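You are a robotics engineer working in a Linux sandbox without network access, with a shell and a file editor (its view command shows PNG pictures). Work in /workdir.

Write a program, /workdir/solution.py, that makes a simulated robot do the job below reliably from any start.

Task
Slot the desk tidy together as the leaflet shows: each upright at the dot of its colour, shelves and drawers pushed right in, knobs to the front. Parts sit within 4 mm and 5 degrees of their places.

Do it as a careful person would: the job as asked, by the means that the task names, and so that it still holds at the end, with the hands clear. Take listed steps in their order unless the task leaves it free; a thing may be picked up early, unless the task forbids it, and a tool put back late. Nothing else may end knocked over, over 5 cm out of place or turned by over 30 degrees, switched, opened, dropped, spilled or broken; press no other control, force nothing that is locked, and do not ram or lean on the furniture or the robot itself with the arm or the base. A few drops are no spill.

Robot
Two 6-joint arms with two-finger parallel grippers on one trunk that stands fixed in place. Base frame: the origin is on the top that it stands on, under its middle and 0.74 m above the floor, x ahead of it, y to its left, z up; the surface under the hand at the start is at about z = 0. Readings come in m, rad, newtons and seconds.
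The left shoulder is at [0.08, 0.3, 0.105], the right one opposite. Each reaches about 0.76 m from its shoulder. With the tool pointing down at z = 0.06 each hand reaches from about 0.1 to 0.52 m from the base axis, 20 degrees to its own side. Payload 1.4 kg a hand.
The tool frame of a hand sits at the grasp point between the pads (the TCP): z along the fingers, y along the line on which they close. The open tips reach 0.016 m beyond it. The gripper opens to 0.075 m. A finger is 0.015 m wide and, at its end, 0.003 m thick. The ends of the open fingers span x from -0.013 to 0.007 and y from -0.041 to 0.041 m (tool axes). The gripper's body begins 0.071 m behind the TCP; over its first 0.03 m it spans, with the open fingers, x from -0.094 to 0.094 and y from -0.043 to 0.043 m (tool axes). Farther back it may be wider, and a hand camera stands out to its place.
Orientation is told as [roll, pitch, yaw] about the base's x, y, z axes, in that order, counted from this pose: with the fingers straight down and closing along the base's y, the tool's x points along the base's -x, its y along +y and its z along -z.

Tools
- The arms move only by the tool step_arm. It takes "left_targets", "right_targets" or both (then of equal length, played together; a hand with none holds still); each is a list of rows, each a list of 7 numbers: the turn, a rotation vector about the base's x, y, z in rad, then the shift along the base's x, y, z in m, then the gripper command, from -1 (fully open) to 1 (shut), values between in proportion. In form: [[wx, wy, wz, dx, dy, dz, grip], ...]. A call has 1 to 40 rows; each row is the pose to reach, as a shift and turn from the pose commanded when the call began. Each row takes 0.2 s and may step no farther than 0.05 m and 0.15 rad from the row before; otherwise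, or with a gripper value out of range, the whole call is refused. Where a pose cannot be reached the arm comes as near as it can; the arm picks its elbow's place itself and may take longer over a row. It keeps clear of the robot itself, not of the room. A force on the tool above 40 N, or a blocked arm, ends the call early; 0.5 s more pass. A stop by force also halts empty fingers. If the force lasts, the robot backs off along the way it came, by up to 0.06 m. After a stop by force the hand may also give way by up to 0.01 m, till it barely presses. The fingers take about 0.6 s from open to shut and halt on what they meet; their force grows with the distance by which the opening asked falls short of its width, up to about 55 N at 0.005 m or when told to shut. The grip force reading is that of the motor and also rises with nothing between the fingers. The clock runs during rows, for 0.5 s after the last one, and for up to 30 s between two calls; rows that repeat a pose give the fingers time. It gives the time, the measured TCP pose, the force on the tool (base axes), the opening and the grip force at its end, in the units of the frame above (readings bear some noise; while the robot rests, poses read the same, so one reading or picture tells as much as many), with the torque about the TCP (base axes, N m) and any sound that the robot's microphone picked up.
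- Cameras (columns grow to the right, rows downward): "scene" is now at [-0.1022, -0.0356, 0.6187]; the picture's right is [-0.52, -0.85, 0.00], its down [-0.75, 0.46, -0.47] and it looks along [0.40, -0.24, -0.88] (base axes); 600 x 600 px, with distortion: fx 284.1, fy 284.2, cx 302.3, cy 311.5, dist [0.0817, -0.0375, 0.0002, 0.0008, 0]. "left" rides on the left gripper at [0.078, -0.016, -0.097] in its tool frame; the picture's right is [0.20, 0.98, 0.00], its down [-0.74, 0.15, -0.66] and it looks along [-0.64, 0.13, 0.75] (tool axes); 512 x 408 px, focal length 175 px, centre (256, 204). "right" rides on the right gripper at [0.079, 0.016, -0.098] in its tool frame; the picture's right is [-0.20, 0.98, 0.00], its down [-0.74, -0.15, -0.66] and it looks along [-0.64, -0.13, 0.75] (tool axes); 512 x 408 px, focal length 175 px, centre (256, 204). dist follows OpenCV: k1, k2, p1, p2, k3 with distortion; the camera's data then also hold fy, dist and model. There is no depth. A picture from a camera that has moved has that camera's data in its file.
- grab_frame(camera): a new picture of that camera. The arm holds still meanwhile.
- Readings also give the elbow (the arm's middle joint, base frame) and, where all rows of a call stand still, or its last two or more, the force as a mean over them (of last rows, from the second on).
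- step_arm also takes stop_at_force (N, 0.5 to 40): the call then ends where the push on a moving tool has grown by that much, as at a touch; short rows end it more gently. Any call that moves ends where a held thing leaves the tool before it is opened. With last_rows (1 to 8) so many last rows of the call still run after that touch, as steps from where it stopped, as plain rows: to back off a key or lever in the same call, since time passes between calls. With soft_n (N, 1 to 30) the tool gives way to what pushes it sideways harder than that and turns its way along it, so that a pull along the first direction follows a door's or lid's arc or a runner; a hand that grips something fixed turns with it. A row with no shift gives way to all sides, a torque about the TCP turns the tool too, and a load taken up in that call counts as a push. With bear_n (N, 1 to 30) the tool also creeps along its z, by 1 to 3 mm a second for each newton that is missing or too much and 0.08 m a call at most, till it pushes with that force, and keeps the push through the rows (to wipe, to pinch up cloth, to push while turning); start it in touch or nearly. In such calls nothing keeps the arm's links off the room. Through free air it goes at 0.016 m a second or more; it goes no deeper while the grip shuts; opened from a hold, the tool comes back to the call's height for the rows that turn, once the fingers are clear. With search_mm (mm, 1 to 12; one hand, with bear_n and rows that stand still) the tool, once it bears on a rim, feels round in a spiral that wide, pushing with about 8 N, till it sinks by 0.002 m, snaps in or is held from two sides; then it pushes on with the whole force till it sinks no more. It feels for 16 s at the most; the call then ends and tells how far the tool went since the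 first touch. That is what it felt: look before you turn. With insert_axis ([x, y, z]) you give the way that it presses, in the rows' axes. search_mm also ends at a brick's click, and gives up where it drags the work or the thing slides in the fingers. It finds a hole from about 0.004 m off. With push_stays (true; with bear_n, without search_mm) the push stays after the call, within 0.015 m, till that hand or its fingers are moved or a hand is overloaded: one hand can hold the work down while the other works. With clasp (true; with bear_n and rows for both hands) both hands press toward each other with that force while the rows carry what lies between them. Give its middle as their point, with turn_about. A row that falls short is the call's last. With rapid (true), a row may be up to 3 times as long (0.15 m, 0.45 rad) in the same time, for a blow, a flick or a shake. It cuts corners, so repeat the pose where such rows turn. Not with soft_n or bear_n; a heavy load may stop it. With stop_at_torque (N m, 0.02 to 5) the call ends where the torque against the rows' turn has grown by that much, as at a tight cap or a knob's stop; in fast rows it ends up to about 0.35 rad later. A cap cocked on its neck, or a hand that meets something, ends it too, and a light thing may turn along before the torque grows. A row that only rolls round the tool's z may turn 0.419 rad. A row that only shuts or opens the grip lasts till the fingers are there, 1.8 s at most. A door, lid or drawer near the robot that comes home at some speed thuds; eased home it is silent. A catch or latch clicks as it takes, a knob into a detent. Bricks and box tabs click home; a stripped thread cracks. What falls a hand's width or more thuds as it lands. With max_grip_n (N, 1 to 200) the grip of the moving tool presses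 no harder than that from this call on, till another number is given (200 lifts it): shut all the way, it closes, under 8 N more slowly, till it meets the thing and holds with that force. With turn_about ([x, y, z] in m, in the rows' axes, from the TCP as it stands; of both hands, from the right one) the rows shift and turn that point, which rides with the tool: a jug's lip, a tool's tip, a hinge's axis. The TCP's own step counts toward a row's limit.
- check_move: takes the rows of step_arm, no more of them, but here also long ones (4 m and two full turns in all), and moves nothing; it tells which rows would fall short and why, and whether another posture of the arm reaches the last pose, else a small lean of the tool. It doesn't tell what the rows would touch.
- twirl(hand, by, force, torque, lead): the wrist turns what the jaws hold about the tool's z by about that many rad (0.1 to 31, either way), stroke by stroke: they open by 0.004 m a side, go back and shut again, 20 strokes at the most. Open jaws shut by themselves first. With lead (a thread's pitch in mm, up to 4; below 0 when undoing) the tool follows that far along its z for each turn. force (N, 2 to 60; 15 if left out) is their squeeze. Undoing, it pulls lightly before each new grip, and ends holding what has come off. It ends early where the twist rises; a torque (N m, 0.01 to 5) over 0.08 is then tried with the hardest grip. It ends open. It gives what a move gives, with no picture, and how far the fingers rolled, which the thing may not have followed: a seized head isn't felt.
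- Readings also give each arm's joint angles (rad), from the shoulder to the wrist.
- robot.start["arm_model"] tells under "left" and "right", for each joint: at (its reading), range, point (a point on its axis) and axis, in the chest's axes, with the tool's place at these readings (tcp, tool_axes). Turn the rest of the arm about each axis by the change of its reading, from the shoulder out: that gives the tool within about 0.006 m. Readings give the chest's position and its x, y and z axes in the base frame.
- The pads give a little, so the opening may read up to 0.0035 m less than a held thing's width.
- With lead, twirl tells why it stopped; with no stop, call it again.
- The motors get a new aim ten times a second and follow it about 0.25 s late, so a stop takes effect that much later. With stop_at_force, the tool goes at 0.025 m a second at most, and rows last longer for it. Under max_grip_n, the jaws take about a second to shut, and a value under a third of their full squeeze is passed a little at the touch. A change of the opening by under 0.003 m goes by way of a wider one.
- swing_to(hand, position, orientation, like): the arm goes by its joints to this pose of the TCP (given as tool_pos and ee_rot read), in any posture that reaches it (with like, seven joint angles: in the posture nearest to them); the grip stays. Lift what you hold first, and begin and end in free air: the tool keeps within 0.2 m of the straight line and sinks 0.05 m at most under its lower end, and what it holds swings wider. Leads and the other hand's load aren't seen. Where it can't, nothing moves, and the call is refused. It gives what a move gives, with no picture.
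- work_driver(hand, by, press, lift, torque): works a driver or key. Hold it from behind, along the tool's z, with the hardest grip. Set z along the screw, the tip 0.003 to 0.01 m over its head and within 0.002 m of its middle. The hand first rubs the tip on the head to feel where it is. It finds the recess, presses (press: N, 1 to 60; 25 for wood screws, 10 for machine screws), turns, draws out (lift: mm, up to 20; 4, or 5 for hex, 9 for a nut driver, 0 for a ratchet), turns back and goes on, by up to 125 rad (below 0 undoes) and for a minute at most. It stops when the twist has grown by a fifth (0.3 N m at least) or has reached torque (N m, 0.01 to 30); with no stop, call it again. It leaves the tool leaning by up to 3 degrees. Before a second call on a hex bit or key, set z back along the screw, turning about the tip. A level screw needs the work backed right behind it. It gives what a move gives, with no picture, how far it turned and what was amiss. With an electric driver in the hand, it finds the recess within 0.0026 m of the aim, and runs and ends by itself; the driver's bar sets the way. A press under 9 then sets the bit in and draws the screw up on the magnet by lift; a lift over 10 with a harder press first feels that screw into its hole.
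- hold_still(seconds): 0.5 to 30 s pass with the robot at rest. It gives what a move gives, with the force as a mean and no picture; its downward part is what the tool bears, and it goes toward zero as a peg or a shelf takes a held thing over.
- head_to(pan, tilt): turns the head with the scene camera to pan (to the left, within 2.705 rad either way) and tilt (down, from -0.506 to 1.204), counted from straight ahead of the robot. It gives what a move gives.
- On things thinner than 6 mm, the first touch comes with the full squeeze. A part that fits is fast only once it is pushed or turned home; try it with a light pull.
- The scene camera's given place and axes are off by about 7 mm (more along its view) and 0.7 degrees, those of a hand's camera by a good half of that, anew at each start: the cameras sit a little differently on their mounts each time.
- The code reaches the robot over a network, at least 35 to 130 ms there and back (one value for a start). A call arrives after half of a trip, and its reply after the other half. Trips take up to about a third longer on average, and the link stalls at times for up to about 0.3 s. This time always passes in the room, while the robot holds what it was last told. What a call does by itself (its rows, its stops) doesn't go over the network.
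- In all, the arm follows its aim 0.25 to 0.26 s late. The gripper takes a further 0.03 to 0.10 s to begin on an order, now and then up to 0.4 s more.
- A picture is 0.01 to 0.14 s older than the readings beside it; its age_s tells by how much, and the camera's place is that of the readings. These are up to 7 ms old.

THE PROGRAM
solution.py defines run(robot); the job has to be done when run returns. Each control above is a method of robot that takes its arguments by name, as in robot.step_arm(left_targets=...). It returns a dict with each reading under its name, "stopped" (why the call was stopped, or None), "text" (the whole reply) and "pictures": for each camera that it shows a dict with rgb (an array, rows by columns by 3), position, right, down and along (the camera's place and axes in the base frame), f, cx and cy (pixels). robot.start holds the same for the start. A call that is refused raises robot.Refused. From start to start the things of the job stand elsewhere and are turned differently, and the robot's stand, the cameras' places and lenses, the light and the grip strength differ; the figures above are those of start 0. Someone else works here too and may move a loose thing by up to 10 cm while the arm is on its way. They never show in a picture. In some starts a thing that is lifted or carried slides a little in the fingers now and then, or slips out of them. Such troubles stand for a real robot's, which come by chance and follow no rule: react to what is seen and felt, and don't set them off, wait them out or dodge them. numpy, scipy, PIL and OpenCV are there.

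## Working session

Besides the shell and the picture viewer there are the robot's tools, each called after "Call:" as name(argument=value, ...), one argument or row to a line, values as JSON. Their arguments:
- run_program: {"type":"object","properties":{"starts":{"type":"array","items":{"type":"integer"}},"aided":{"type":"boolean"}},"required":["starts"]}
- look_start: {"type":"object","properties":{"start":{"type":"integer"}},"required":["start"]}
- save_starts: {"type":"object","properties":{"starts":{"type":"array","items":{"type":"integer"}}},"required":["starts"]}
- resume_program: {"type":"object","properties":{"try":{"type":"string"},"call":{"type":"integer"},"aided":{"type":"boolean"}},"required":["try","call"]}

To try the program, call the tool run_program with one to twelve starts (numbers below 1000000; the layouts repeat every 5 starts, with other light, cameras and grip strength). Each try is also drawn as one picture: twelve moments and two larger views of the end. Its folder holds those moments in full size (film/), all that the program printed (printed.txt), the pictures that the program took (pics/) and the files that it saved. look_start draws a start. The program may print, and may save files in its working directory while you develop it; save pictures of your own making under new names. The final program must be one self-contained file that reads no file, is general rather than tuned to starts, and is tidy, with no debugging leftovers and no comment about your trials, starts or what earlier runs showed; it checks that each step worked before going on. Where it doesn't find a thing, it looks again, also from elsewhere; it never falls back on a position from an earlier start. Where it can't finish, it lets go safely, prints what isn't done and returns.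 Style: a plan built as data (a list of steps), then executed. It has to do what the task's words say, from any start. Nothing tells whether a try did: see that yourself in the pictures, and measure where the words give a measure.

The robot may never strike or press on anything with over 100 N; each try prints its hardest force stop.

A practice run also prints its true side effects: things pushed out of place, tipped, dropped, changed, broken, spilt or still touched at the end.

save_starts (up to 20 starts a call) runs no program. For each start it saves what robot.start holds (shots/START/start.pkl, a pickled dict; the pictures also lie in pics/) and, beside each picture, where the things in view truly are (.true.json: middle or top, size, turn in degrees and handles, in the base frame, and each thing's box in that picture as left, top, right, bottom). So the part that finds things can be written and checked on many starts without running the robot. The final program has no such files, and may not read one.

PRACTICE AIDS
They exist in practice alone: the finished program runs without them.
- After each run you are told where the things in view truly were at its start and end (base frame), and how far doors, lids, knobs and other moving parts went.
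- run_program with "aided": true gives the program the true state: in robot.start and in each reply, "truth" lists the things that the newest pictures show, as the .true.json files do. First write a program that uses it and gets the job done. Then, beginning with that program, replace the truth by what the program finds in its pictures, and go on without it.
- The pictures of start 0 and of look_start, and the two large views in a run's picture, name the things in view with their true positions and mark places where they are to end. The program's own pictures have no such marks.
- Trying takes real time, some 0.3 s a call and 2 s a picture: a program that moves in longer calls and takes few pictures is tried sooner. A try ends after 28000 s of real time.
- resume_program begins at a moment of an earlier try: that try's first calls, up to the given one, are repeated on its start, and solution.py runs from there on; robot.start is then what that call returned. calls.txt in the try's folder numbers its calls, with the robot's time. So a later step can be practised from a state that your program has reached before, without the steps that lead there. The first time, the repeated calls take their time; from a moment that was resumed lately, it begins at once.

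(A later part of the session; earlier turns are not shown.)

```bash
cd /workdir; ls; ls src dev; wc -l src/*; grep -n "hand_room" -r src
```

```text
debug.txt
dev
pics
runs
shots
solution.py
src
start0
v
dev:
build.sh
c1.py
c10.py
c11.py
c2.py
c3.py
c4.py
c5.py
c6.py
c7.py
c8.py
c9.py
chk.py
d007.pkl
d1.py
d2.py
d2.sh
d3.py
d4.py
debug.txt
dry.py
e1.py
e2.py
e3.py
e4.py
e5.py
e6.py
ed.py
f1.py
f2.py
final.py
g1.py
g2.py
g3.py
g4.py
g5.py
h1.py
h2.py
h3.py
h4.py
h5.py
h6.py
h7.py
holds.sh
k1.py
k2.py
k3.py
k4.py
kin0.py
l.sh
lib.py
log.pkl
m1.py
m10.py
m11.py
m12.py
m13.py
m14.py
m15.py
m16.py
m17.py
m18.py
m19.py
m2.py
m20.py
m21.py
m22.py
m3.py
m4.py
m5.py
m6.py
m7.py
m8.py
m9.py
many.sh
mode.py
mont.py
mounts.pkl
o.sh
one.py
p1.py
p_tmp.py
phys.py
prelude.py
pv.py
r1.py
r2.py
r3.py
r4.py
r5.py
r6.py
r7.py
rnd.sh
rs.sh
s1.py
s2.py
s3.py
s4.py
sl.py
sq.sh
src_old
stub.py
stubs.sh
sum.sh
t1.py
t2.py
t3.py
t4.py
t5.py
t6.py
t7.py
t8.py
t9.py
tl.sh
tr.py
trace.pkl
v1.py
v2.py
v3.py
v4.py
x1.py
x2.py
x3.py
x4.py
xbase.py
zoom.py

src:
_head.py
a_geom.py
b_shape.py
c_parts.py
d_vision.py
e_kin.py
f_room.py
g_arm.py
h_bench.py
i_survey.py
j_kinds.py
k_choose.py
l_handle.py
m_tuck.py
n_run.py
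     6 src/_head.py
   126 src/a_geom.py
   210 src/b_shape.py
    94 src/c_parts.py
   427 src/d_vision.py
   120 src/e_kin.py
   204 src/f_room.py
   206 src/g_arm.py
   316 src/h_bench.py
   101 src/i_survey.py
   171 src/j_kinds.py
   353 src/k_choose.py
   193 src/l_handle.py
   319 src/m_tuck.py
    89 src/n_run.py
  2935 total
src/m_tuck.py:184:    rooms = hand_room(hold.arm, bench.base.pose @ seats @ inverse(hold.part.seat))
src/l_handle.py:158:        rooms = hand_room(hold.arm, places @ inverse(hold.part.seat))
src/k_choose.py:65:    return np.array([[hand_room(arm, poses @ grip.pose).min(-1) for grip in grips] for arm in bench.arms])
src/k_choose.py:83:            rooms[a, g] = min(room, hand_room(hold.arm, over(hold, 35)) + 0.03)
src/k_choose.py:111:        roomiest = poses[hand_room(hold.arm, poses @ hold.grip.pose).min(1).argmax()]
src/k_choose.py:210:            giving = np.minimum(hand_room(hold.arm, poses @ hold.grip.pose), 0.4)
src/k_choose.py:265:            room = hand_room(arm, bench.base.pose @ seats @ tool).min()
src/h_bench.py:17:def hand_room(arm, poses):
src/h_bench.py:292:            room = hand_room(arm, pose)
```

```bash
cd /workdir; cat src/h_bench.py
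```

```text
# ---------------------------------------------------------------- what is known of the table

PARKED = np.array([-0.3, -0.87, 1.9, -0.5, 1.57, 0.0])
PARKED_ARM = Hull(grid((-0.2, 0.14), (0.22, 0.38), (0, 0.7)))
SHELVES = ("shelf 1", "shelf 2", "shelf 3")
DRAWERS = ("pink drawer", "mint drawer", "purple drawer")
STANDING = ("base", "long holder", "short holder", "shelf rest", *DRAWERS)
SEATED = ((1, 1, 0.3), 0.7), ((4, 4, 1), (2, 2, 3))
UNSEATED = (2, 1.5), (5, 3), (9, 4)


def grip_pose(point, facing, lean):
    """A tool pose at a point (mm): camera facing that way round z, fingers leaning the same way (degrees)."""
    return at(*point) @ spin(z=facing * DEG) @ spin(y=-lean * DEG) @ frame(TOOL_DOWN)


def hand_room(arm, poses):
    """For many tool poses: the joints' leeway, or less near the robot's own body and in shunned postures."""
    joints = arm.link.joints(poses)
    told, places = arm.told.unfold(np.nan_to_num(joints))
    ends = [pose[..., :3, 3] for pose in (told @ arm.mount, poses @ arm.mount, told)]
    points = np.stack([places[..., 2, :], places[..., 3, :], *ends], axis=-2)
    x, y, z = np.moveaxis(points, -1, 0)
    trunk = np.hypot(x + 0.22 * np.maximum(z - 0.04, 0), y) - np.interp(z, (0.1, 0.13), (0.062, 0.04))
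    gaps = np.min([trunk, COLUMN.distance(points - arm.told.foot),
                   PARKED_ARM.distance(points * (1, -arm.link.side, 1))], axis=0)
    gaps -= (LINK_RADIUS, LINK_RADIUS, CAMERA_RADIUS, CAMERA_RADIUS, 0.03)
    shunned = np.any(norm((joints[..., None, :] - arm.shunned) * JOINT_LEVER) < 0.025, axis=-1)
    return np.minimum(np.minimum(leeway(joints), 4 * gaps.min(-1)), np.where(shunned, -0.035, 1))


def unpacked_kit():
    """All things by name, the parts sitting in their holders."""
    shapes = {"base": base_shape(), "back board": board_shape(), "panda rail": rail_shape(),
              "lemon panel": panel_shape(), "shelf rest": rest_shape(),
              "long holder": Shape([block(-125, 125, -55, 55, 0, 20, "pine")]),
              "short holder": Shape([block(-80, 80, -50, 50, 0, 20, "pine")])}
    for colour, grooves in zip(SLOT_X, ((0, 1), (1, "panel"), ("panel", 2), (2, 0))):
        shapes[colour + " upright"] = upright_shape(colour, *grooves)
    shapes.update({name: shelf_shape() for name in SHELVES})
    shapes.update({name: drawer_shape(name.split()[0]) for name in DRAWERS})
    things = {name: Thing(name, shape) for name, shape in shapes.items()}
    for name, seat in (("lemon panel", at(0, -36, 5)), ("panda rail", at(0, 0, 5)), ("back board", at(0, 36, 0))):
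        things[name].put(things["long holder"], seat)
    for colour, x in zip(SLOT_X, (-57, -19, 19, 57)):
        things[colour + " upright"].put(things["short holder"], at(x))
    for name, x in zip(SHELVES, (-88, 0, 88)):
        things[name].put(things["shelf rest"], at(x, 0, 14))
    return things


class Doubt:
    """The joint uncertainty (mm, degrees) of the arms' offsets, the scene camera's seat and the things' places."""

    def __init__(self, spreads):
        ends = np.cumsum([len(values) for values in spreads.values()])
        self.span = {owner: np.arange(end - len(spreads[owner]), end) for owner, end in zip(spreads, ends)}
        self.matrix = np.diag(np.concatenate(list(spreads.values())) ** 2.0)

    def widen(self, owner, spreads):
        self.matrix[self.span[owner], self.span[owner]] += np.square(spreads)

    def rows(self, eye, thing):
        """How each error would move a thing in the picture of a camera, as twists."""
        rows = np.zeros((6, len(self.matrix)))
        rows[:, self.span[eye]], rows[:, self.span[thing]] = -eye.twists, thing.twists
        return rows

    def spreads(self, owner):
        """Independent corrections (columns), each one spread large."""
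        return np.linalg.cholesky(self.matrix[np.ix_(self.span[owner], self.span[owner])])

    def tilt(self, eye):
        """By how many degrees a camera may be turned from its pose."""
        return np.linalg.norm(eye.twists[3:] @ self.spreads(eye)) / np.sqrt(3) / DEG

    def explains(self, eye, thing, twist, noise):
        rows = self.rows(eye, thing)
        return twist @ np.linalg.solve(rows @ self.matrix @ rows.T + noise, twist) < 20

    def learn(self, eye, thing, twist, noise):
        """Shares out a seen misplacement among its likely causes; a surprising one means that the thing moved."""
        rows = self.rows(eye, thing)
        for spread in (0, 3, 10, 60):
            self.widen(thing, (spread, spread, spread / 2))
            if self.explains(eye, thing, twist, noise):
                break
        else:
            rows[:, self.span[eye]] = 0
        expected = rows @ self.matrix @ rows.T + noise
        debug("  learn", thing.name, spread, round(twist @ np.linalg.solve(expected, twist), 1))
        gain = np.linalg.solve(expected, rows @ self.matrix).T
        self.matrix = self.matrix - gain @ expected @ gain.T
        for owner, span in self.span.items():
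            owner.correct(gain[span] @ twist)


class Bench:
    """The arms, the things, and the looking and travelling that every step needs.

    hold is the hold on the part that is being carried, if any; fitted tells which part each step has put in.
    """

    def __init__(self, robot):
        self.robot = robot
        self.arms = [Arm(robot, hand) for hand in HANDS]
        self.things = unpacked_kit()
        self.base, self.hold, self.fitted = self.things["base"], None, {}
        self.head, self.zones = Head(robot, self.arms), [leaflet_zone(-1, 1)]
        self.doubt = Doubt({self.head: (6, 6, 9, 0.7, 0.7, 0.7),
                            **{arm: (0.7, 0.7, 1, 3, 2.3, 3.3, 2, 2, 2) for arm in self.arms},
                            **{thing: (0, 0, 0) for thing in self.things.values()}})

    def known(self):
        return [thing for thing in self.things.values() if thing.root.seat is not None]

    def standing(self):
        return [thing for thing in self.known() if thing.carrier is None]

    def carried(self, carrier):
        return [thing for thing in self.things.values() if thing.carrier is carrier]

    def loose(self, names):
        """Those of some parts that are not in the tidy yet."""
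        return [self.things[name] for name in names if self.things[name].carrier is not self.base]

    def group(self, root, pose):
        """The bodies of a thing and of what sits in it, if it stood at a pose."""
        return [(root.shape, pose)] + [(thing.shape, pose @ thing.seat) for thing in self.carried(root)]

    def strangers(self, root):
        return [thing.body for thing in self.known() if thing.root is not root]

    def other(self, arm):
        return self.arms[1 - self.arms.index(arm)]

    def obstacles(self, but=()):
        unseen = [UNSEEN] * (len(self.known()) < len(self.things))
        fixtures = [(hull, np.eye(4)) for hull in (*TRUNK, WALL, *self.zones, *unseen)]
        busy = [hull for arm in self.arms if self.carried(arm) and arm not in but for hull in arm.hulls()]
        return fixtures + busy + [thing.obstacle for thing in self.known() if thing not in but]

    # ------------------------------------------------------------ travelling

    def travel(self, arm, joints):
        load = self.carried(arm)
        sweep = Sweep(arm, self.obstacles(load + self.arms) + self.other(arm).hulls(), max(arm.opening, arm.width),
                      [(thing.shape, thing.seat) for thing in load])
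        for margin, rounds in ((0.025, 24), (0.016, 50), (0.009, 120)):
            corners = Route(sweep, arm.joints, joints, margin).corners(rounds)
            if corners is not None:
                break
        else:
            raise Trouble(f"there is no free way for the {arm.hand} arm")
        debug("travel", arm.hand, margin, len(corners), round(norm(np.diff(corners, axis=0) * JOINT_LEVER).sum(), 2), joints)
        path = []
        for first, last in zip(corners, corners[1:]):
            count = 4 + int(norm((last - first) * JOINT_LEVER) / 0.026)
            path += list(first + np.sin(np.linspace(0, np.pi / 2, count + 1)[1:, None]) ** 2 * (last - first))
        arm.move(path)

    def park(self, arm):
        if np.abs(arm.joints - PARKED).max() > 0.15:
            self.travel(arm, PARKED)

    def stand_back(self):
        for arm in self.arms:
            self.park(arm)

    def reach(self, arm, pose):
        """Takes a hand to a pose, or one leaned a little from it, with the other arm out of the way if idle."""
        if not self.carried(self.other(arm)):
            self.park(self.other(arm))
        self.travel(arm, arm.solve(arm.link.eased(pose)))

    # ------------------------------------------------------------ looking

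    def stand(self, thing, pose, spread):
        """Takes a thing to stand at a pose, give or take some millimetres."""
        thing.put(None, pose)
        self.doubt.widen(thing, (spread, spread, spread / 2))

    def locate(self, view, root, area, tilt):
        """The likeliest pose of a thing in an area of the table, and the share of its outline that is found there."""
        others, found = self.strangers(root), [(0.0, 0.0, np.eye(4))]
        hidden = view.blind | view.covered([apply(pose, shape.hull.corners) for shape, pose in others], 0)
        turned = spin(z=-np.pi / 2 if root.place is None else heading(root.place))
        for colour, place in likely_places(view, self.group(root, turned), hidden, area, 4):
            place = place @ turned
            pixels_per_mm = view.pixels_per_mm(apply(place, root.shape.middle))
            twists = freedom(place, (4 + tilt, 4 + tilt, 4 * tilt), (tilt, tilt, 5))
            fit = Fit(view, self.group(root, place), twists, others, round(4 + (8 + 3 * tilt) * pixels_per_mm))
            if colour > 0.12 and fit.count > 30:
                found.append((fit.quality + colour, fit.quality, fit.motion @ place))
            debug("   candidate", round(colour, 2), round(fit.quality, 2), fit.count, tw(place), tw(fit.motion @ place))
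        _, quality, pose = max(found, key=itemgetter(0))
        debug("locate", root.name, round(quality, 2), tw(pose))
        return pose, quality

    def find(self, eye, view, root, area=None, play=1):
        """Finds a standing thing in a camera's picture and learns from that; gives the share of its outline seen.

        It is sought where it stood, then in an area of the table (two corners) or else round its old place.
        play is how much the camera may be bent away from its pose, counted from that of a hand in free air.
        """
        noise = eye.give @ eye.give.T * play ** 2

        def aligned():
            view.pose = eye.camera
            rows, loose = self.doubt.rows(eye, root), freedom(root.place, (3, 3, 0), (0, 0, 1.2))
            spread = rows @ self.doubt.matrix @ rows.T + noise + loose @ loose.T
            fit = Fit(view, self.group(root, root.place), np.linalg.cholesky(spread), self.strangers(root),
                      6 if eye is self.head else 16)
            debug("find", getattr(eye, "hand", "head"), root.name, round(fit.quality, 2), fit.count, tw(inverse(root.place) @ fit.motion @ root.place))
            keep("find", view, self.group(root, root.place), self.strangers(root), fit)
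            return fit

        fit = None if root.place is None else aligned()
        if fit is None or fit.quality < 0.6:
            area = root.place[:2, 3] + [[-0.13], [0.13]] if area is None else area
            pose, quality = self.locate(view, root, area, max(self.doubt.tilt(eye), 0.7))
            if quality > max(LIKELY, fit.quality + 0.08 if fit else 0):
                debug("PLACED", root.name, tw(pose), tw(root.place) if fit else "")
                if fit is None or not self.doubt.explains(eye, root, unscrew(pose @ inverse(root.place)), 25 * noise):
                    self.stand(root, pose, 60)
                self.doubt.learn(eye, root, unscrew(pose @ inverse(root.place)), 25 * noise)
                fit = aligned()
        if fit is None or not fit.is_likely:
            return 0.0
        seen = inverse(view.pose) @ fit.motion @ root.place
        self.doubt.widen(root, (0.3, 0.3, 0.1))
        self.doubt.widen(eye, 0.01 if eye is self.head else 0.08)
        self.doubt.learn(eye, root, unscrew(fit.motion), (fit.doubt + noise) * (SURE / fit.quality) ** 4)
        view.pose = eye.camera
        root.seat = root.place if eye is self.head else view.pose @ seen
        debug("  offsets", eye.link.offsets / DEG if eye is not self.head else tw(eye.fix), "place", tw(root.place)[[0, 1, 5]], "seen", tw(inverse(root.place) @ root.seat))
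        if root.name in DRAWERS:
            self.mind_knob(view, root, view.pose @ seen)
        return fit.quality

    def mind_knob(self, view, drawer, pose):
        """Takes a drawer that was seen at a pose to stand the other way round if its knob shows at the other end."""
        half_turn, others = spin(z=np.pi), self.strangers(drawer)
        here, there = (mark_votes(view, (drawer.shape, way), others) for way in (pose, pose @ half_turn))
        if there > here + 0.25:
            debug("KNOB", drawer.name, here, there)
            drawer.seat, drawer.place = drawer.seat @ half_turn, drawer.place @ half_turn

    def glance(self, area=None):
        """Looks over the whole table for things that are no longer where they were."""
        view = self.head.look()
        for root in self.standing():
            self.find(self.head, view, root, area)
        self.zones = leaflet_zones(view)
        debug("zones", [zone.bounds[:, 1].round(2) for zone in self.zones])

    def sight(self, arm, root, play=1):
        """Finds a thing that sits in no other in a new picture of a hand's camera; gives that picture or None."""
        view = arm.look()
        if root.carrier is not None:
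            view.blind |= self.other(arm).covers(view, 1)
            return view if self.refit(view, root, UNSEATED, 0.5) else None
        if self.doubt.tilt(arm) > 1.2:
            spreads, groups = self.doubt.spreads(arm), [self.group(thing, thing.place) for thing in self.standing()]
            arm.correct(spreads @ likely_bearing(view, groups, arm.twists @ spreads))
            debug("bearing", arm.hand, arm.link.offsets / DEG)
        return view if self.find(arm, view, root, play=play) else None

    def refit(self, view, part, spreads, least_quality):
        """Corrects a part's seat by a picture, trying wider (mm, degrees) spreads as needed; tells if it was found."""
        others, fits = [thing.body for thing in self.known() if thing is not part], []
        pixels_per_mm = view.pixels_per_mm(part.middle)
        for shifts, turns in spreads:
            reach = round(3 + 2 * pixels_per_mm * (np.max(shifts) + np.max(turns)))
            fits.append(Fit(view, [part.body], freedom(part.pose, shifts, turns), others, reach))
            debug("  refit", part.name, round(fits[-1].quality, 2), fits[-1].count, tw(inverse(part.pose) @ fits[-1].motion @ part.pose))
            keep("refit", view, [part.body], others, fits[-1])
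            if fits[-1].quality > SURE:
                break
        fit = fits[int(np.argmax([fit.quality - 0.04 * rank for rank, fit in enumerate(fits)]))]
        if fit.quality > least_quality:
            part.seat = part.seat @ inverse(part.pose) @ fit.motion @ part.pose
        return fit.quality > least_quality

    def viewpoints(self, point, size=0.0, facing=None, best_lean=15):
        """Hands and free poses, the best first, from which a thing of some size at a point can be seen."""
        options = []
        for arm, swing, lean, far in product(self.arms, range(-80, 81, 20), range(-15, 61, 15), (0.07, 0.11, 0.17)):
            outward = (point - arm.link.foot)[:2]
            ahead = np.arctan2(outward[1], outward[0]) if facing is None else facing
            pose = grip_pose(point / MM, ahead / DEG + swing, lean) @ shift(-0.2 * size, 0, -far)
            room = hand_room(arm, pose)
            if room > 0.05 and not self.carried(arm):
                cost = 0.003 * abs(lean - best_lean) + 0.002 * abs(swing) + 0.6 * abs(far - 0.1) + 0.3 * norm(outward)
                options.append((min(room, 0.15) - cost, arm, pose))
        given = []
        for arm, pose in best_first(options):
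            if (all(apart(pose, earlier) > 0.08 for earlier in given)
                    and Sweep(arm, self.obstacles(), arm.width).gaps(arm.solve([pose])).min() > 0.025):
                given.append(pose)
                yield arm, pose

    def inspect(self, root, accept=lambda view: True):
        """Looks at a standing thing from close by, from several sides if need be."""
        height = max(apply(pose, shape.hull.corners)[:, 2].max() for shape, pose in self.group(root, np.eye(4)))
        for _ in range(2):
            for arm, pose in islice(self.viewpoints(apply(root.pose, 0.7 * height * Z), height), 3):
                self.reach(arm, pose)
                view = self.sight(arm, root)
                if view and accept(view):
                    return
            self.stand_back()
            self.glance(TABLE)
        raise Trouble(f"the {root.name} cannot be made out")
```

```bash
cd /workdir; cat src/e_kin.py; cat src/k_choose.py
```

```text
# ---------------------------------------------------------------- the arm's geometry

JOINT_RANGE = np.array([[-2.583, -1.536, 0.035, -1.536, 0.035, -2.06], [3.019, 2.06, 3.054, 1.536, 3.107, 2.06]])
JOINT_LEVER = np.array([0.4, 0.45, 0.4, 0.28, 0.22, 0.12])
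TOOL_DOWN = np.diag([-1.0, 1.0, -1.0])
UPPER_ARM, FOREARM, WRIST_DROP = 0.264, np.array([0.245, 0.0, 0.06]), 0.074
TOOL_FROM_WRIST = np.array([0.044, 0.0, 0.1662])
HAND_WEIGHT_AT = np.array([-0.056, 0.0, -0.107, 1.0])
FRICTION = np.array([3.5, 8.1, 8.4, 11.1, 9.7, 9.5]) * 1e-3
FRICTION_PER_LEVER = np.array([0, 23.5, 23.5, 42, 42, 42]) * 1e-3
STIFFNESS = np.array([80, 80, 80, 10, 10, 10.0])
HOME = np.array([0.02, 0.43, 1.33, 1.39, 1.57, 0.02])
COLUMN = Hull(np.r_[grid((-90, 55), (-55, 55), (-105, 35)), grid([85], (-25, 25), (-105, -5))] * MM)


def about(axis, angles):
    """Rotation matrices about one of the three axes."""
    first, second = (axis + 1) % 3, (axis + 2) % 3
    matrix = np.zeros(np.shape(angles) + (3, 3))
    matrix[..., axis, axis] = 1
    matrix[..., first, first] = matrix[..., second, second] = np.cos(angles)
    matrix[..., second, first] = np.sin(angles)
    matrix[..., first, second] = -np.sin(angles)
    return matrix


class Linkage:
    """Six joint readings to a tool pose and back, for one or many at a time.

    The joints truly stand off their readings by offsets. The tool's place is read about right in the HOME
    posture all the same, so the foot shifts to make up for them there.
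    """

    def __init__(self, hand):
        self.side = 1 if hand == "left" else -1
        self.foot, self.offsets = np.array([0.06, 0.3 * self.side, 0.105]), np.zeros(6)

    @property
    def column(self):
        return COLUMN, shift(*self.foot)

    def correct(self, amounts):
        """Adds to the offsets (six amounts, degrees) and to the tool's misplacement at HOME (three, mm)."""
        before = self.pose(HOME)
        self.offsets = self.offsets + amounts[:6] * DEG
        self.foot = self.foot + (before - self.pose(HOME))[:3, 3] + amounts[6:] * MM

    def corrections(self, joints):
        """How the hand moves for each amount of a correction (columns)."""
        twists, at_home = self.twists(joints), self.twists(HOME)
        twists[:3] -= at_home[:3] + cross(at_home[3:].T, self.pose(HOME)[:3, 3]).T
        return np.c_[twists * DEG, np.eye(6, 3) * MM]

    def unfold(self, joints):
        """The tool's pose, and the places of the shoulder, the elbow and the two wrist joints."""
        q = np.moveaxis(joints + self.offsets, -1, 0)
        swung = about(2, -self.side * q[0])
        wrist = swung @ about(1, q[1] + q[2] + q[3] - np.pi)
        places = [self.foot + 0.02 * swung[..., 0]]
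        places.append(places[-1] + UPPER_ARM * (swung @ about(1, q[1]))[..., 2])
        places.append(places[-1] + swung @ about(1, q[1] + q[2] - np.pi / 2) @ FOREARM)
        places.append(places[-1] - WRIST_DROP * wrist[..., 2])
        pose = np.zeros(q.shape[1:] + (4, 4))
        pose[..., :3, :3] = wrist @ about(0, self.side * (q[4] - np.pi / 2)) @ about(2, self.side * q[5]) @ TOOL_DOWN
        pose[..., :3, 3] = places[-1] + pose[..., :3, :3] @ TOOL_FROM_WRIST
        pose[..., 3, 3] = 1
        return pose, np.stack(places, axis=-2)

    def pose(self, joints):
        return self.unfold(joints)[0]

    def twists(self, joints):
        """How the hand moves for a small turn of each joint (columns)."""
        change = (self.pose(joints + 1e-6 * np.eye(6)) @ inverse(self.pose(joints)) - np.eye(4)) / 1e-6
        return change[:, [0, 1, 2, 2, 0, 1], [3, 3, 3, 1, 2, 0]].T

    def levers(self, joints, point):
        """How a point of the tool moves for a small turn of each joint (columns)."""
        twists = self.twists(joints)
        return twists[:3] + cross(twists[3:].T, apply(self.pose(joints), point)).T

    def friction(self, joints):
        """By how much each joint's command has to lead it: the more, the more of the arm's weight it bears."""
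        poses, places = self.unfold(joints + 1e-6 * np.eye(7, 6))
        heights = poses[:, 2] @ HAND_WEIGHT_AT + 1.1 * places[:, 1, 2]
        return FRICTION + FRICTION_PER_LEVER * np.abs(heights[:6] - heights[6]) / 1e-6

    def joints(self, pose):
        """The joint readings at a pose; not-a-number where the arm is too short."""
        wrist = pose[..., :3, 3] - pose[..., :3, :3] @ TOOL_FROM_WRIST - self.foot
        swing = np.arctan2(wrist[..., 1], wrist[..., 0])
        local = about(2, -swing) @ pose[..., :3, :3] @ TOOL_DOWN
        pitch = np.arctan2(local[..., 0, 2], local[..., 2, 2])
        out = norm(wrist[..., :2]) - 0.02 + WRIST_DROP * np.sin(pitch)
        up = wrist[..., 2] + WRIST_DROP * np.cos(pitch)
        span, lower = np.hypot(out, up), norm(FOREARM)
        with np.errstate(invalid="ignore"):
            raised = np.arccos((UPPER_ARM ** 2 + span ** 2 - lower ** 2) / (2 * UPPER_ARM * span))
            bent = np.arccos((span ** 2 - UPPER_ARM ** 2 - lower ** 2) / (2 * UPPER_ARM * lower))
        shoulder, elbow = np.arctan2(out, up) - raised, bent + np.arctan2(FOREARM[2], FOREARM[0])
        return np.stack([-self.side * swing, shoulder, elbow, pitch + np.pi - shoulder - elbow,
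                         np.pi / 2 - self.side * np.arcsin(np.clip(local[..., 1, 2], -1, 1)),
                         self.side * np.arctan2(local[..., 1, 0], local[..., 1, 1])], axis=-1) - self.offsets

    def eased(self, pose, room=0.06):
        """The pose, leaned more or less outward about its tool point, as little as gives the joints some room."""
        outward = (pose[:3, 3] - self.foot) * (1, 1, 0)
        axes = about(2, np.array([0, 40, -40]) * DEG) @ cross(outward, Z) / norm(outward)
        poses = np.array([frame(turn(axis * lean * DEG) @ pose[:3, :3], pose[:3, 3])
                          for lean in range(21) for axis in axes])
        return poses[np.argmax(np.minimum(leeway(self.joints(poses)), room))]


def leeway(joints):
    """How far the nearest joint is from the end of its travel or the arm from full stretch, in rad."""
    room = np.minimum(joints - JOINT_RANGE[0], JOINT_RANGE[1] - joints)
    room[..., 2] = np.minimum(room[..., 2], joints[..., 2] - 0.5)
    return np.nan_to_num(room.min(-1), nan=-1.0)


# ---------------------------------------------------------------- choosing hands, grips and places

AMPLE, ENOUGH, SCANT = 0.02, 0.0, -0.04
FARTHEST = 0.45


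@dataclass(eq=False)
class Hold:
    """A hand and its grip on a part, and how deep the part can be held in its slot.

    Once the part is taken, origin is the carrier and seat that it came from. first_seat is its pose in the hand
    as it was taken, and last_seat that after it last slid.
    """

    arm: Arm
    part: Thing
    kind: Kind
    grip: Grip
    depth: float = 0
    origin: tuple = None
    first_seat: np.ndarray = None
    last_seat: np.ndarray = None

    @property
    def is_firm(self):
        return abs(self.arm.opening / MM - self.grip.thickness + 0.7) < min(2.5, self.grip.thickness / 2)

    @property
    def tool(self):
        """The tool's pose for taking the part from where it stands."""
        return self.part.pose @ self.grip.pose


def built_before(bench, step):
    """What stands in the base when a step comes up, in the base's frame."""
    earlier = [(bench.things[done.parts[0]].shape.hull, done.home) for done in FITTINGS[:FITTINGS.index(step)]]
    return [(bench.base.shape.hull, np.eye(4)), *earlier]


@cache
def held_depths(bench, step):
    """For each grip: how far the part can go in before the fingers, opened a little, would meet the tidy."""
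    kind, depths = step.kind, np.r_[0:step.kind.depth:2, step.kind.depth]
    found = []
    for grip in kind.grips:
        skin = apply(grip.pose, gripper_skin(grip.thickness + 8))
        gaps = gaps_to(built_before(bench, step), np.array([apply(step.seat(depth), skin) for depth in depths])).min(0)
        found.append(np.r_[-1, depths][np.argmin(np.r_[gaps, 0] > 2.5 * MM)])
    return found


def standing_poses(pose, kind):
    """The part's poses that the hand has to reach exactly to take it up or put it down."""
    return np.stack([pose, at(z=kind.lift / 2) @ pose], axis=-3)


def fitting_poses(step, depth):
    """The part's seats that the hand has to reach, for each corner that may lead: tilted before the mouth, and in."""
    return np.array([[step.seat(-step.kind.run_up, corner), step.seat(0), step.seat(depth)]
                     for corner in step.kind.corners[:2]])


def rooms_at(bench, grips, poses):
    """The least room that each hand has with each grip over the last axis of some poses of a part."""
    return np.array([[hand_room(arm, poses @ grip.pose).min(-1) for grip in grips] for arm in bench.arms])


def is_clear(bench, hold, poses, margin, but=()):
    """Whether the open hand stays off everything else at some poses of the part."""
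    sweep = Sweep(hold.arm, bench.obstacles([hold.part, hold.arm, *but]), hold.grip.opening * MM)
    return sweep.gaps(hold.arm.link.joints(poses @ hold.grip.pose)).min() > margin


def takings(bench, part, kind, grips, but=()):
    """The room that each hand has with each grip to take a part from where it stands; -1 where it cannot."""
    poses, margin = standing_poses(part.pose, kind), -1.5 * MM if part.carrier is Ground else MM
    rooms = rooms_at(bench, grips, poses)
    for (a, g), room in np.ndenumerate(rooms):
        hold = Hold(bench.arms[a], part, kind, grips[g])
        if room <= SCANT or part.carrier is hold.arm or not is_clear(bench, hold, poses, margin, but):
            rooms[a, g] = -1
        elif part.root.carrier is not None:
            rooms[a, g] = min(room, hand_room(hold.arm, over(hold, 35)) + 0.03)
    return rooms


def fittings(bench, step, bases):
    """The room that each hand has with each grip to fit a part, for some poses of the base."""
    return np.hstack([rooms_at(bench, [grip], bases[:, None, None] @ fitting_poses(step, depth)).max(-1)
                      - (depth < step.kind.least_hold)
                      for grip, depth in zip(step.kind.grips, held_depths(bench, step))])


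def merit(grips, taking, putting):
    """How good each hand and grip is (first two axes): its least room, counted less for later grips."""
    rank = np.arange(len(grips))[:, None] / len(grips)
    room = np.minimum(np.minimum(taking[..., None], putting) + 0.02, [[grip.worth] for grip in grips])
    return np.minimum(room, room * (1 - 0.3 * rank))


def best_hold(bench, step, parts, least, anywhere=False):
    """The best way to take one of some parts from where it stands (or from anywhere) into its place."""
    kind, options = step.kind, []
    fitting = fittings(bench, step, bench.base.pose[None])
    for part in parts:
        taking = np.ones(fitting.shape[:2]) if anywhere else takings(bench, part, kind, kind.grips)
        options += [(score, Hold(bench.arms[a], part, kind, kind.grips[g], held_depths(bench, step)[g]))
                    for (a, g, _), score in np.ndenumerate(merit(kind.grips, taking, fitting)) if score > least]
    for (hold,) in best_first(options):
        poses = bench.base.pose @ fitting_poses(step, hold.depth)[:, :2]
        roomiest = poses[hand_room(hold.arm, poses @ hold.grip.pose).min(1).argmax()]
        if is_clear(bench, hold, roomiest, 4 * MM, bench.arms):
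            debug("hold", step.title, hold.part.name, hold.arm.hand, [g is hold.grip for g in kind.grips].index(True), hold.depth)
            return hold
    return None


def table_poses(bench, shape, xs, headings):
    """Poses for a shape on what surely is table: between the arms' stands, or between things that stand on it."""
    ys = np.concatenate([(-0.38, 0.38), *(thing.corners[:, 1] for thing in bench.standing())])
    rows = grid(xs, np.arange(ys.min(), ys.max(), xs[1] - xs[0]), headings * DEG)
    poses = frames(about(2, rows[:, 2]), rows * (1, 1, 0))
    reach = apply_each(poses, shape.hull.corners)[..., 1]
    return poses[(reach.min(1) > ys.min()) & (reach.max(1) < ys.max())]


def gaps_round(bench, poses, points, but):
    """How far some points of a thing would stay from all else and from the table's back, for each of some poses."""
    placed = apply_each(poses, points)
    return np.minimum(gaps_to(bench.obstacles(but), placed).min(0), FARTHEST + 0.01 - placed[..., 0].max(1))


WORKING_AREA = Hull(np.r_[grid((-111, 111), (-58, 58), (0, 20)), grid((-105, 105), [-150], (25, 60))] * MM)


def table_places(bench, part, lie=np.eye(4)):
    """Free poses on the table for a part that lies in some way, clear of the room that is needed round the base."""
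    poses = table_poses(bench, part.shape, np.arange(0.15, 0.42, 0.02), np.arange(-135, -44, 22.5)) @ lie
    poses[:, 2, 3] -= apply_each(poses, part.shape.hull.corners)[..., 2].min(1)
    poses = poses[gaps_round(bench, poses, part.shape.hull.dots(0.02), [part]) > 0.025]
    return poses[WORKING_AREA.distance(apply(inverse(bench.base.pose), poses[:, :3, 3])) > 0.07]


def stopovers(bench, part, kind):
    """Free places, as (carrier, seat), where a part can be put down and taken up anew."""
    if kind is SHELF:
        places = [(bench.things["shelf rest"], at(x, 0, 14)) for x in (-88, 0, 88)]
        places += [(bench.things[name], at(x, y, 20)) for name, y in (("long holder", -33), ("short holder", -28))
                   for x in (-45, 0, 45)]
        points = part.shape.hull.dots(0.01)
        return [(carrier, seat) for carrier, seat in places
                if gaps_round(bench, (carrier.pose @ seat)[None], points, [part, carrier])[0] > 0.015]
    return [(None, pose) for pose in table_places(bench, part)] if kind is DRAWER else []


def best_stopover(bench, step, parts, spare_grips, least):
    """A hold on one of some parts, and the putting down after which it can be taken to its place."""
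    kind, options = step.kind, []
    fitting = fittings(bench, step, bench.base.pose[None])
    for part in parts:
        places = stopovers(bench, part, kind)
        if not places:
            continue
        grips = [*kind.grips, *spare_grips]
        poses = np.array([seat if carrier is None else carrier.pose @ seat for carrier, seat in places])
        there = rooms_at(bench, grips, standing_poses(poses, kind))
        onward = np.minimum(there[:, :len(kind.grips)] - 0.02, fitting + 0.02).max((0, 1))
        score = merit(grips, takings(bench, part, kind, grips), np.minimum(there, onward) - 0.02)
        score = np.minimum(score, score * (1 - 0.5 * norm(poses[:, :3, 3] - part.pose[:3, 3])))
        options += [(score[a, g, p], Hold(bench.arms[a], part, kind, grips[g]), places[p], poses[p])
                    for a, g, p in np.argwhere(score > least)]
    for hold, place, pose in best_first(options)[:60]:
        with supposing(bench):
            hold.part.put(*place)
            if (is_clear(bench, hold, standing_poses(pose, kind), MM, place[:1])
                    and best_hold(bench, step, [hold.part], least)):
                debug("stopover", hold.part.name, hold.arm.hand, tw(pose))
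                return hold, partial(set_down, bench, *place)
    return None


def meeting_poses(bench, part):
    """Free poses for a part in the air between the arms, none of them far from upright."""
    rotations = Rotation.random(8000, random_state=0).as_matrix()
    rotations = rotations[rotations[:, 2, 2] > 0.6]
    middles = np.random.default_rng(0).uniform((0.22, -0.2, 0.12), (0.42, 0.2, 0.32), (len(rotations), 3))
    poses = frames(rotations, middles) @ shift(*-part.shape.middle)
    return poses[gaps_round(bench, poses, part.shape.hull.dots(0.03), [part, *bench.arms]) > 0.035]


def hands_apart(first, second):
    """How far from each other two hands stay, with two grips on a part, while one of them comes or goes."""
    ways = [inverse(first.pose) @ at(*np.multiply(second.way_out, back)) @ second.pose for back in (0, 20, 40)]
    skins = apply_each(np.array(ways), gripper_skin(second.opening))
    return gaps_to([(hull, np.eye(4)) for hull in gripper_hulls(first.thickness + 10)], skins).min()


def best_handover(bench, step, part, grips, least):
    """A hold on a part, and the holding out after which the other hand can take it on.

    The other hand had best take it straight to its place; it may also pass it back once, or put it down.
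    """
    kind, poses, options = step.kind, meeting_poses(bench, part), []
    may_relay = part.carrier not in bench.arms
    onward = np.minimum(rooms_at(bench, kind.grips, standing_poses(poses, kind)),
                        fittings(bench, step, bench.base.pose[None]))
    for (a, g), taking in np.ndenumerate(takings(bench, part, kind, grips)):
        if taking > least:
            hold, gaps = Hold(bench.arms[a], part, kind, grips[g]), [hands_apart(grips[g], grip) for grip in kind.grips]
            giving = np.minimum(hand_room(hold.arm, poses @ hold.grip.pose), 0.4)
            passing = np.minimum(onward[1 - a], 10 * np.c_[gaps] - 0.04).max(0).clip(min=0 if may_relay else -1)
            scores = np.minimum(np.minimum(giving, passing), min(taking + 0.06, hold.grip.worth))
            scores += 0.1 * (giving + min(taking, hold.grip.worth) - np.abs(poses[:, 1, 3]))
            options += [(scores[p], hold, poses[p]) for p in np.argsort(-scores)[:4] if giving[p] > AMPLE]
    for hold, pose in best_first(options)[:24]:
        with supposing(bench):
            hold.arm.joints, hold.arm.opening = hold.arm.solve(pose @ hold.grip.pose), hold.grip.thickness * MM
            part.put(hold.arm, inverse(hold.grip.pose))
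            if is_clear(bench, hold, pose[None], 0.025) and best_move(bench, step, AMPLE, may_relay):
                debug("handover", part.name, hold.arm.hand, tw(pose), "grip", tw(hold.grip.pose), hold.grip.thickness)
                return hold, partial(hold_out, bench, pose)
    return None


def best_detour(bench, step, part, least):
    """A hold on a part that stands or lies awkwardly, and what to do with it so that it can be taken anew."""
    kind, grips = step.kind, pinches(step.kind, part.shape)
    grips = [grip for grip, rooms in zip(grips, takings(bench, part, kind, grips).T) if rooms.max() > SCANT]
    return (best_stopover(bench, step, [part], grips, ENOUGH)
            or best_handover(bench, step, part, [*kind.grips, *kind.spare_grips, *grips], least))


def best_move(bench, step, least, with_detours):
    """The next move for a step: a hold, and what to do with it first or None if the part can go straight in."""
    parts = bench.loose(step.parts)
    parts = [part for part in parts if part.carrier in bench.arms] or parts
    if hold := best_hold(bench, step, parts, least):
        return hold, None
    if not best_hold(bench, step, parts[:1], least, anywhere=True):
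        return None
    detours = (best_detour(bench, step, part, least) for part in parts if with_detours)
    return best_stopover(bench, step, parts, step.kind.spare_grips, least) or next(filter(None, detours), None)


@contextmanager
def supposing(bench):
    """Lets things and arms be moved in thought only."""
    before = [(thing, dict(vars(thing))) for thing in (*bench.things.values(), *bench.arms)]
    try:
        yield
    finally:
        for thing, state in before:
            vars(thing).update(state)


def fingertip_pushes(bench, step, part, depth, least):
    """Hands and tool poses (in the part's frame) with which the shut fingertips can push it from a depth to home."""
    kind, way, options = step.kind, step.kind.end[:3, 2], []
    seats = np.array([step.seat(depth - 12), step.seat((depth + kind.depth) / 2), step.seat(kind.depth + 1)])
    for facing, lean, roll in product(range(0, 360, 30), range(0, 61, 10), (0, 45, -45, 90, -90)):
        tool = grip_pose(kind.push_at - 5 * Z * kind.slides_level, facing, lean) @ spin(z=roll * DEG) @ at(z=-16)
        tip = apply(tool, grid((-6, 6), (-3, 3), [16]) * MM)
        tool = shift(*way * (np.dot(kind.push_at, way) * MM - (tip @ way).max())) @ tool
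        for arm in bench.arms:
            room = hand_room(arm, bench.base.pose @ seats @ tool).min()
            if room > least + 0.04:
                options.append((min(room, 0.2) + 0.15 * tool[:3, 2] @ way - 0.0004 * abs(roll), arm, tool))
    shank = gripper_skin(0)[gripper_skin(0)[:, 2] < 0]
    for arm, tool in best_first(options):
        joints = arm.link.joints(bench.base.pose @ seats @ tool)
        if (part.shape.hull.distance(apply(tool, shank)).min() > -MM
                and Sweep(arm, bench.obstacles([part]), 0).gaps(joints).min() > 2 * MM):
            debug("push", arm.hand, tool[:3, 2], tool[:3, 0])
            yield arm, tool


def rehearse(bench, pose, least):
    """Whether all parts could be fitted with the base at a pose, the hands having some least room."""
    with supposing(bench):
        bench.base.put(None, pose)
        for step in FITTINGS:
            hold, interlude = best_move(bench, step, least, least < ENOUGH) or (None, None)
            if interlude:
                hold = best_hold(bench, step, [hold.part], least, anywhere=True)
            if hold is None:
                debug("rehearsal fails", step.title, tw(pose))
                return False
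            hold.part.put(bench.base, step.home)
            if hold.depth < step.kind.depth and not any(fingertip_pushes(bench, step, hold.part, hold.depth, least)):
                debug("rehearsal fails to push", step.title, tw(pose))
                return False
    return True


def step_scores(bench, poses):
    """For each step and each of some poses of the base: roughly how much room the hands would have."""
    scores, gone = [], [bench.base]
    for step in FITTINGS:
        kind, fitting, parts = step.kind, fittings(bench, step, poses), bench.loose(step.parts)
        taking = np.array([takings(bench, part, kind, [*kind.grips, *kind.spare_grips], gone) for part in parts])
        score = merit(kind.grips, taking[..., :len(kind.grips)].max(0), fitting).max((0, 1))
        if kind.spare_grips:
            share = np.where(taking.max(2).min(0) > 0, 0.6, 0.35)
            score = np.maximum(score, (share[:, None] * fitting.max(1).clip(max=0.3)).max(0) - 0.02)
        scores.append(np.maximum(score, 0.2 * fitting.max((0, 1)).clip(max=0.3) - 0.1 - (fitting.max((0, 1)) < AMPLE)))
        gone += parts
    return np.array(scores)


def base_poses(bench, points, margin):
    """Poses on the table at which some points of the base stay free, and how far these are from other things."""
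    poses = table_poses(bench, bench.base.shape, np.arange(0.22, 0.4, 0.015), np.arange(-172.5, 1, 7.5))
    poses = poses[gaps_round(bench, poses, points[::12], [bench.base]) > margin]
    gaps = gaps_round(bench, poses, points, [bench.base])
    return poses[gaps > margin], gaps[gaps > margin]


def carries(bench, poses):
    """For each of some poses: the best hold for carrying the base there, and how good that is."""
    putting = rooms_at(bench, BASE.grips, standing_poses(poses, BASE))
    merits = merit(BASE.grips, takings(bench, bench.base, BASE, BASE.grips), putting).reshape(-1, len(poses))
    holds = [Hold(arm, bench.base, BASE, grip) for arm in bench.arms for grip in BASE.grips]
    return [holds[index] for index in merits.argmax(0)], merits.max(0)


def best_base_pose(bench):
    """A free pose for the base at which the hands have most room for all steps."""
    poses, gaps = base_poses(bench, WORKING_AREA.dots(0.02), 0.01)
    scores = step_scores(bench, poses)
    total = scores.min(0) + 0.3 * scores.mean(0) + np.minimum(gaps, 0.03) - 0.03 * (carries(bench, poses)[1] < 0.03)
    total -= 0.15 * np.array([apart(bench.base.pose, pose) for pose in poses])
    best = []
    while len(best) < 14 and total.max(initial=-1) > -0.15:
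        best.append(total.argmax())
        distances = np.array([apart(poses[best[-1]], pose) for pose in poses])
        total -= np.where(distances < 0.03, 9, 0.03 * (distances < 0.1))
    for least, index in product((AMPLE, ENOUGH, SCANT / 2), best):
        debug("base pose", tw(poses[index]), round(gaps[index], 3), scores[:, index])
        if rehearse(bench, poses[index], least):
            return poses[index]
    raise Trouble("there is no place for the base at which the hands reach all parts")


def best_carry(bench, goal):
    """A hold on the base and the pose to carry it to: a goal, or else a free one on the way there."""
    poses = np.r_[goal[None], base_poses(bench, bench.base.shape.hull.dots(0.02), 0.02)[0]]
    holds, merits = carries(bench, poses)
    index = np.argmin([apart(pose, goal) for pose in poses] + (merits < 0.03) + 9 * (merits < 0))
    debug("carry", holds[index].arm.hand, round(merits[index], 2), tw(poses[index]))
    if merits[index] < 0:
        raise Trouble("no hand can carry the base")
    return holds[index], poses[index]
```

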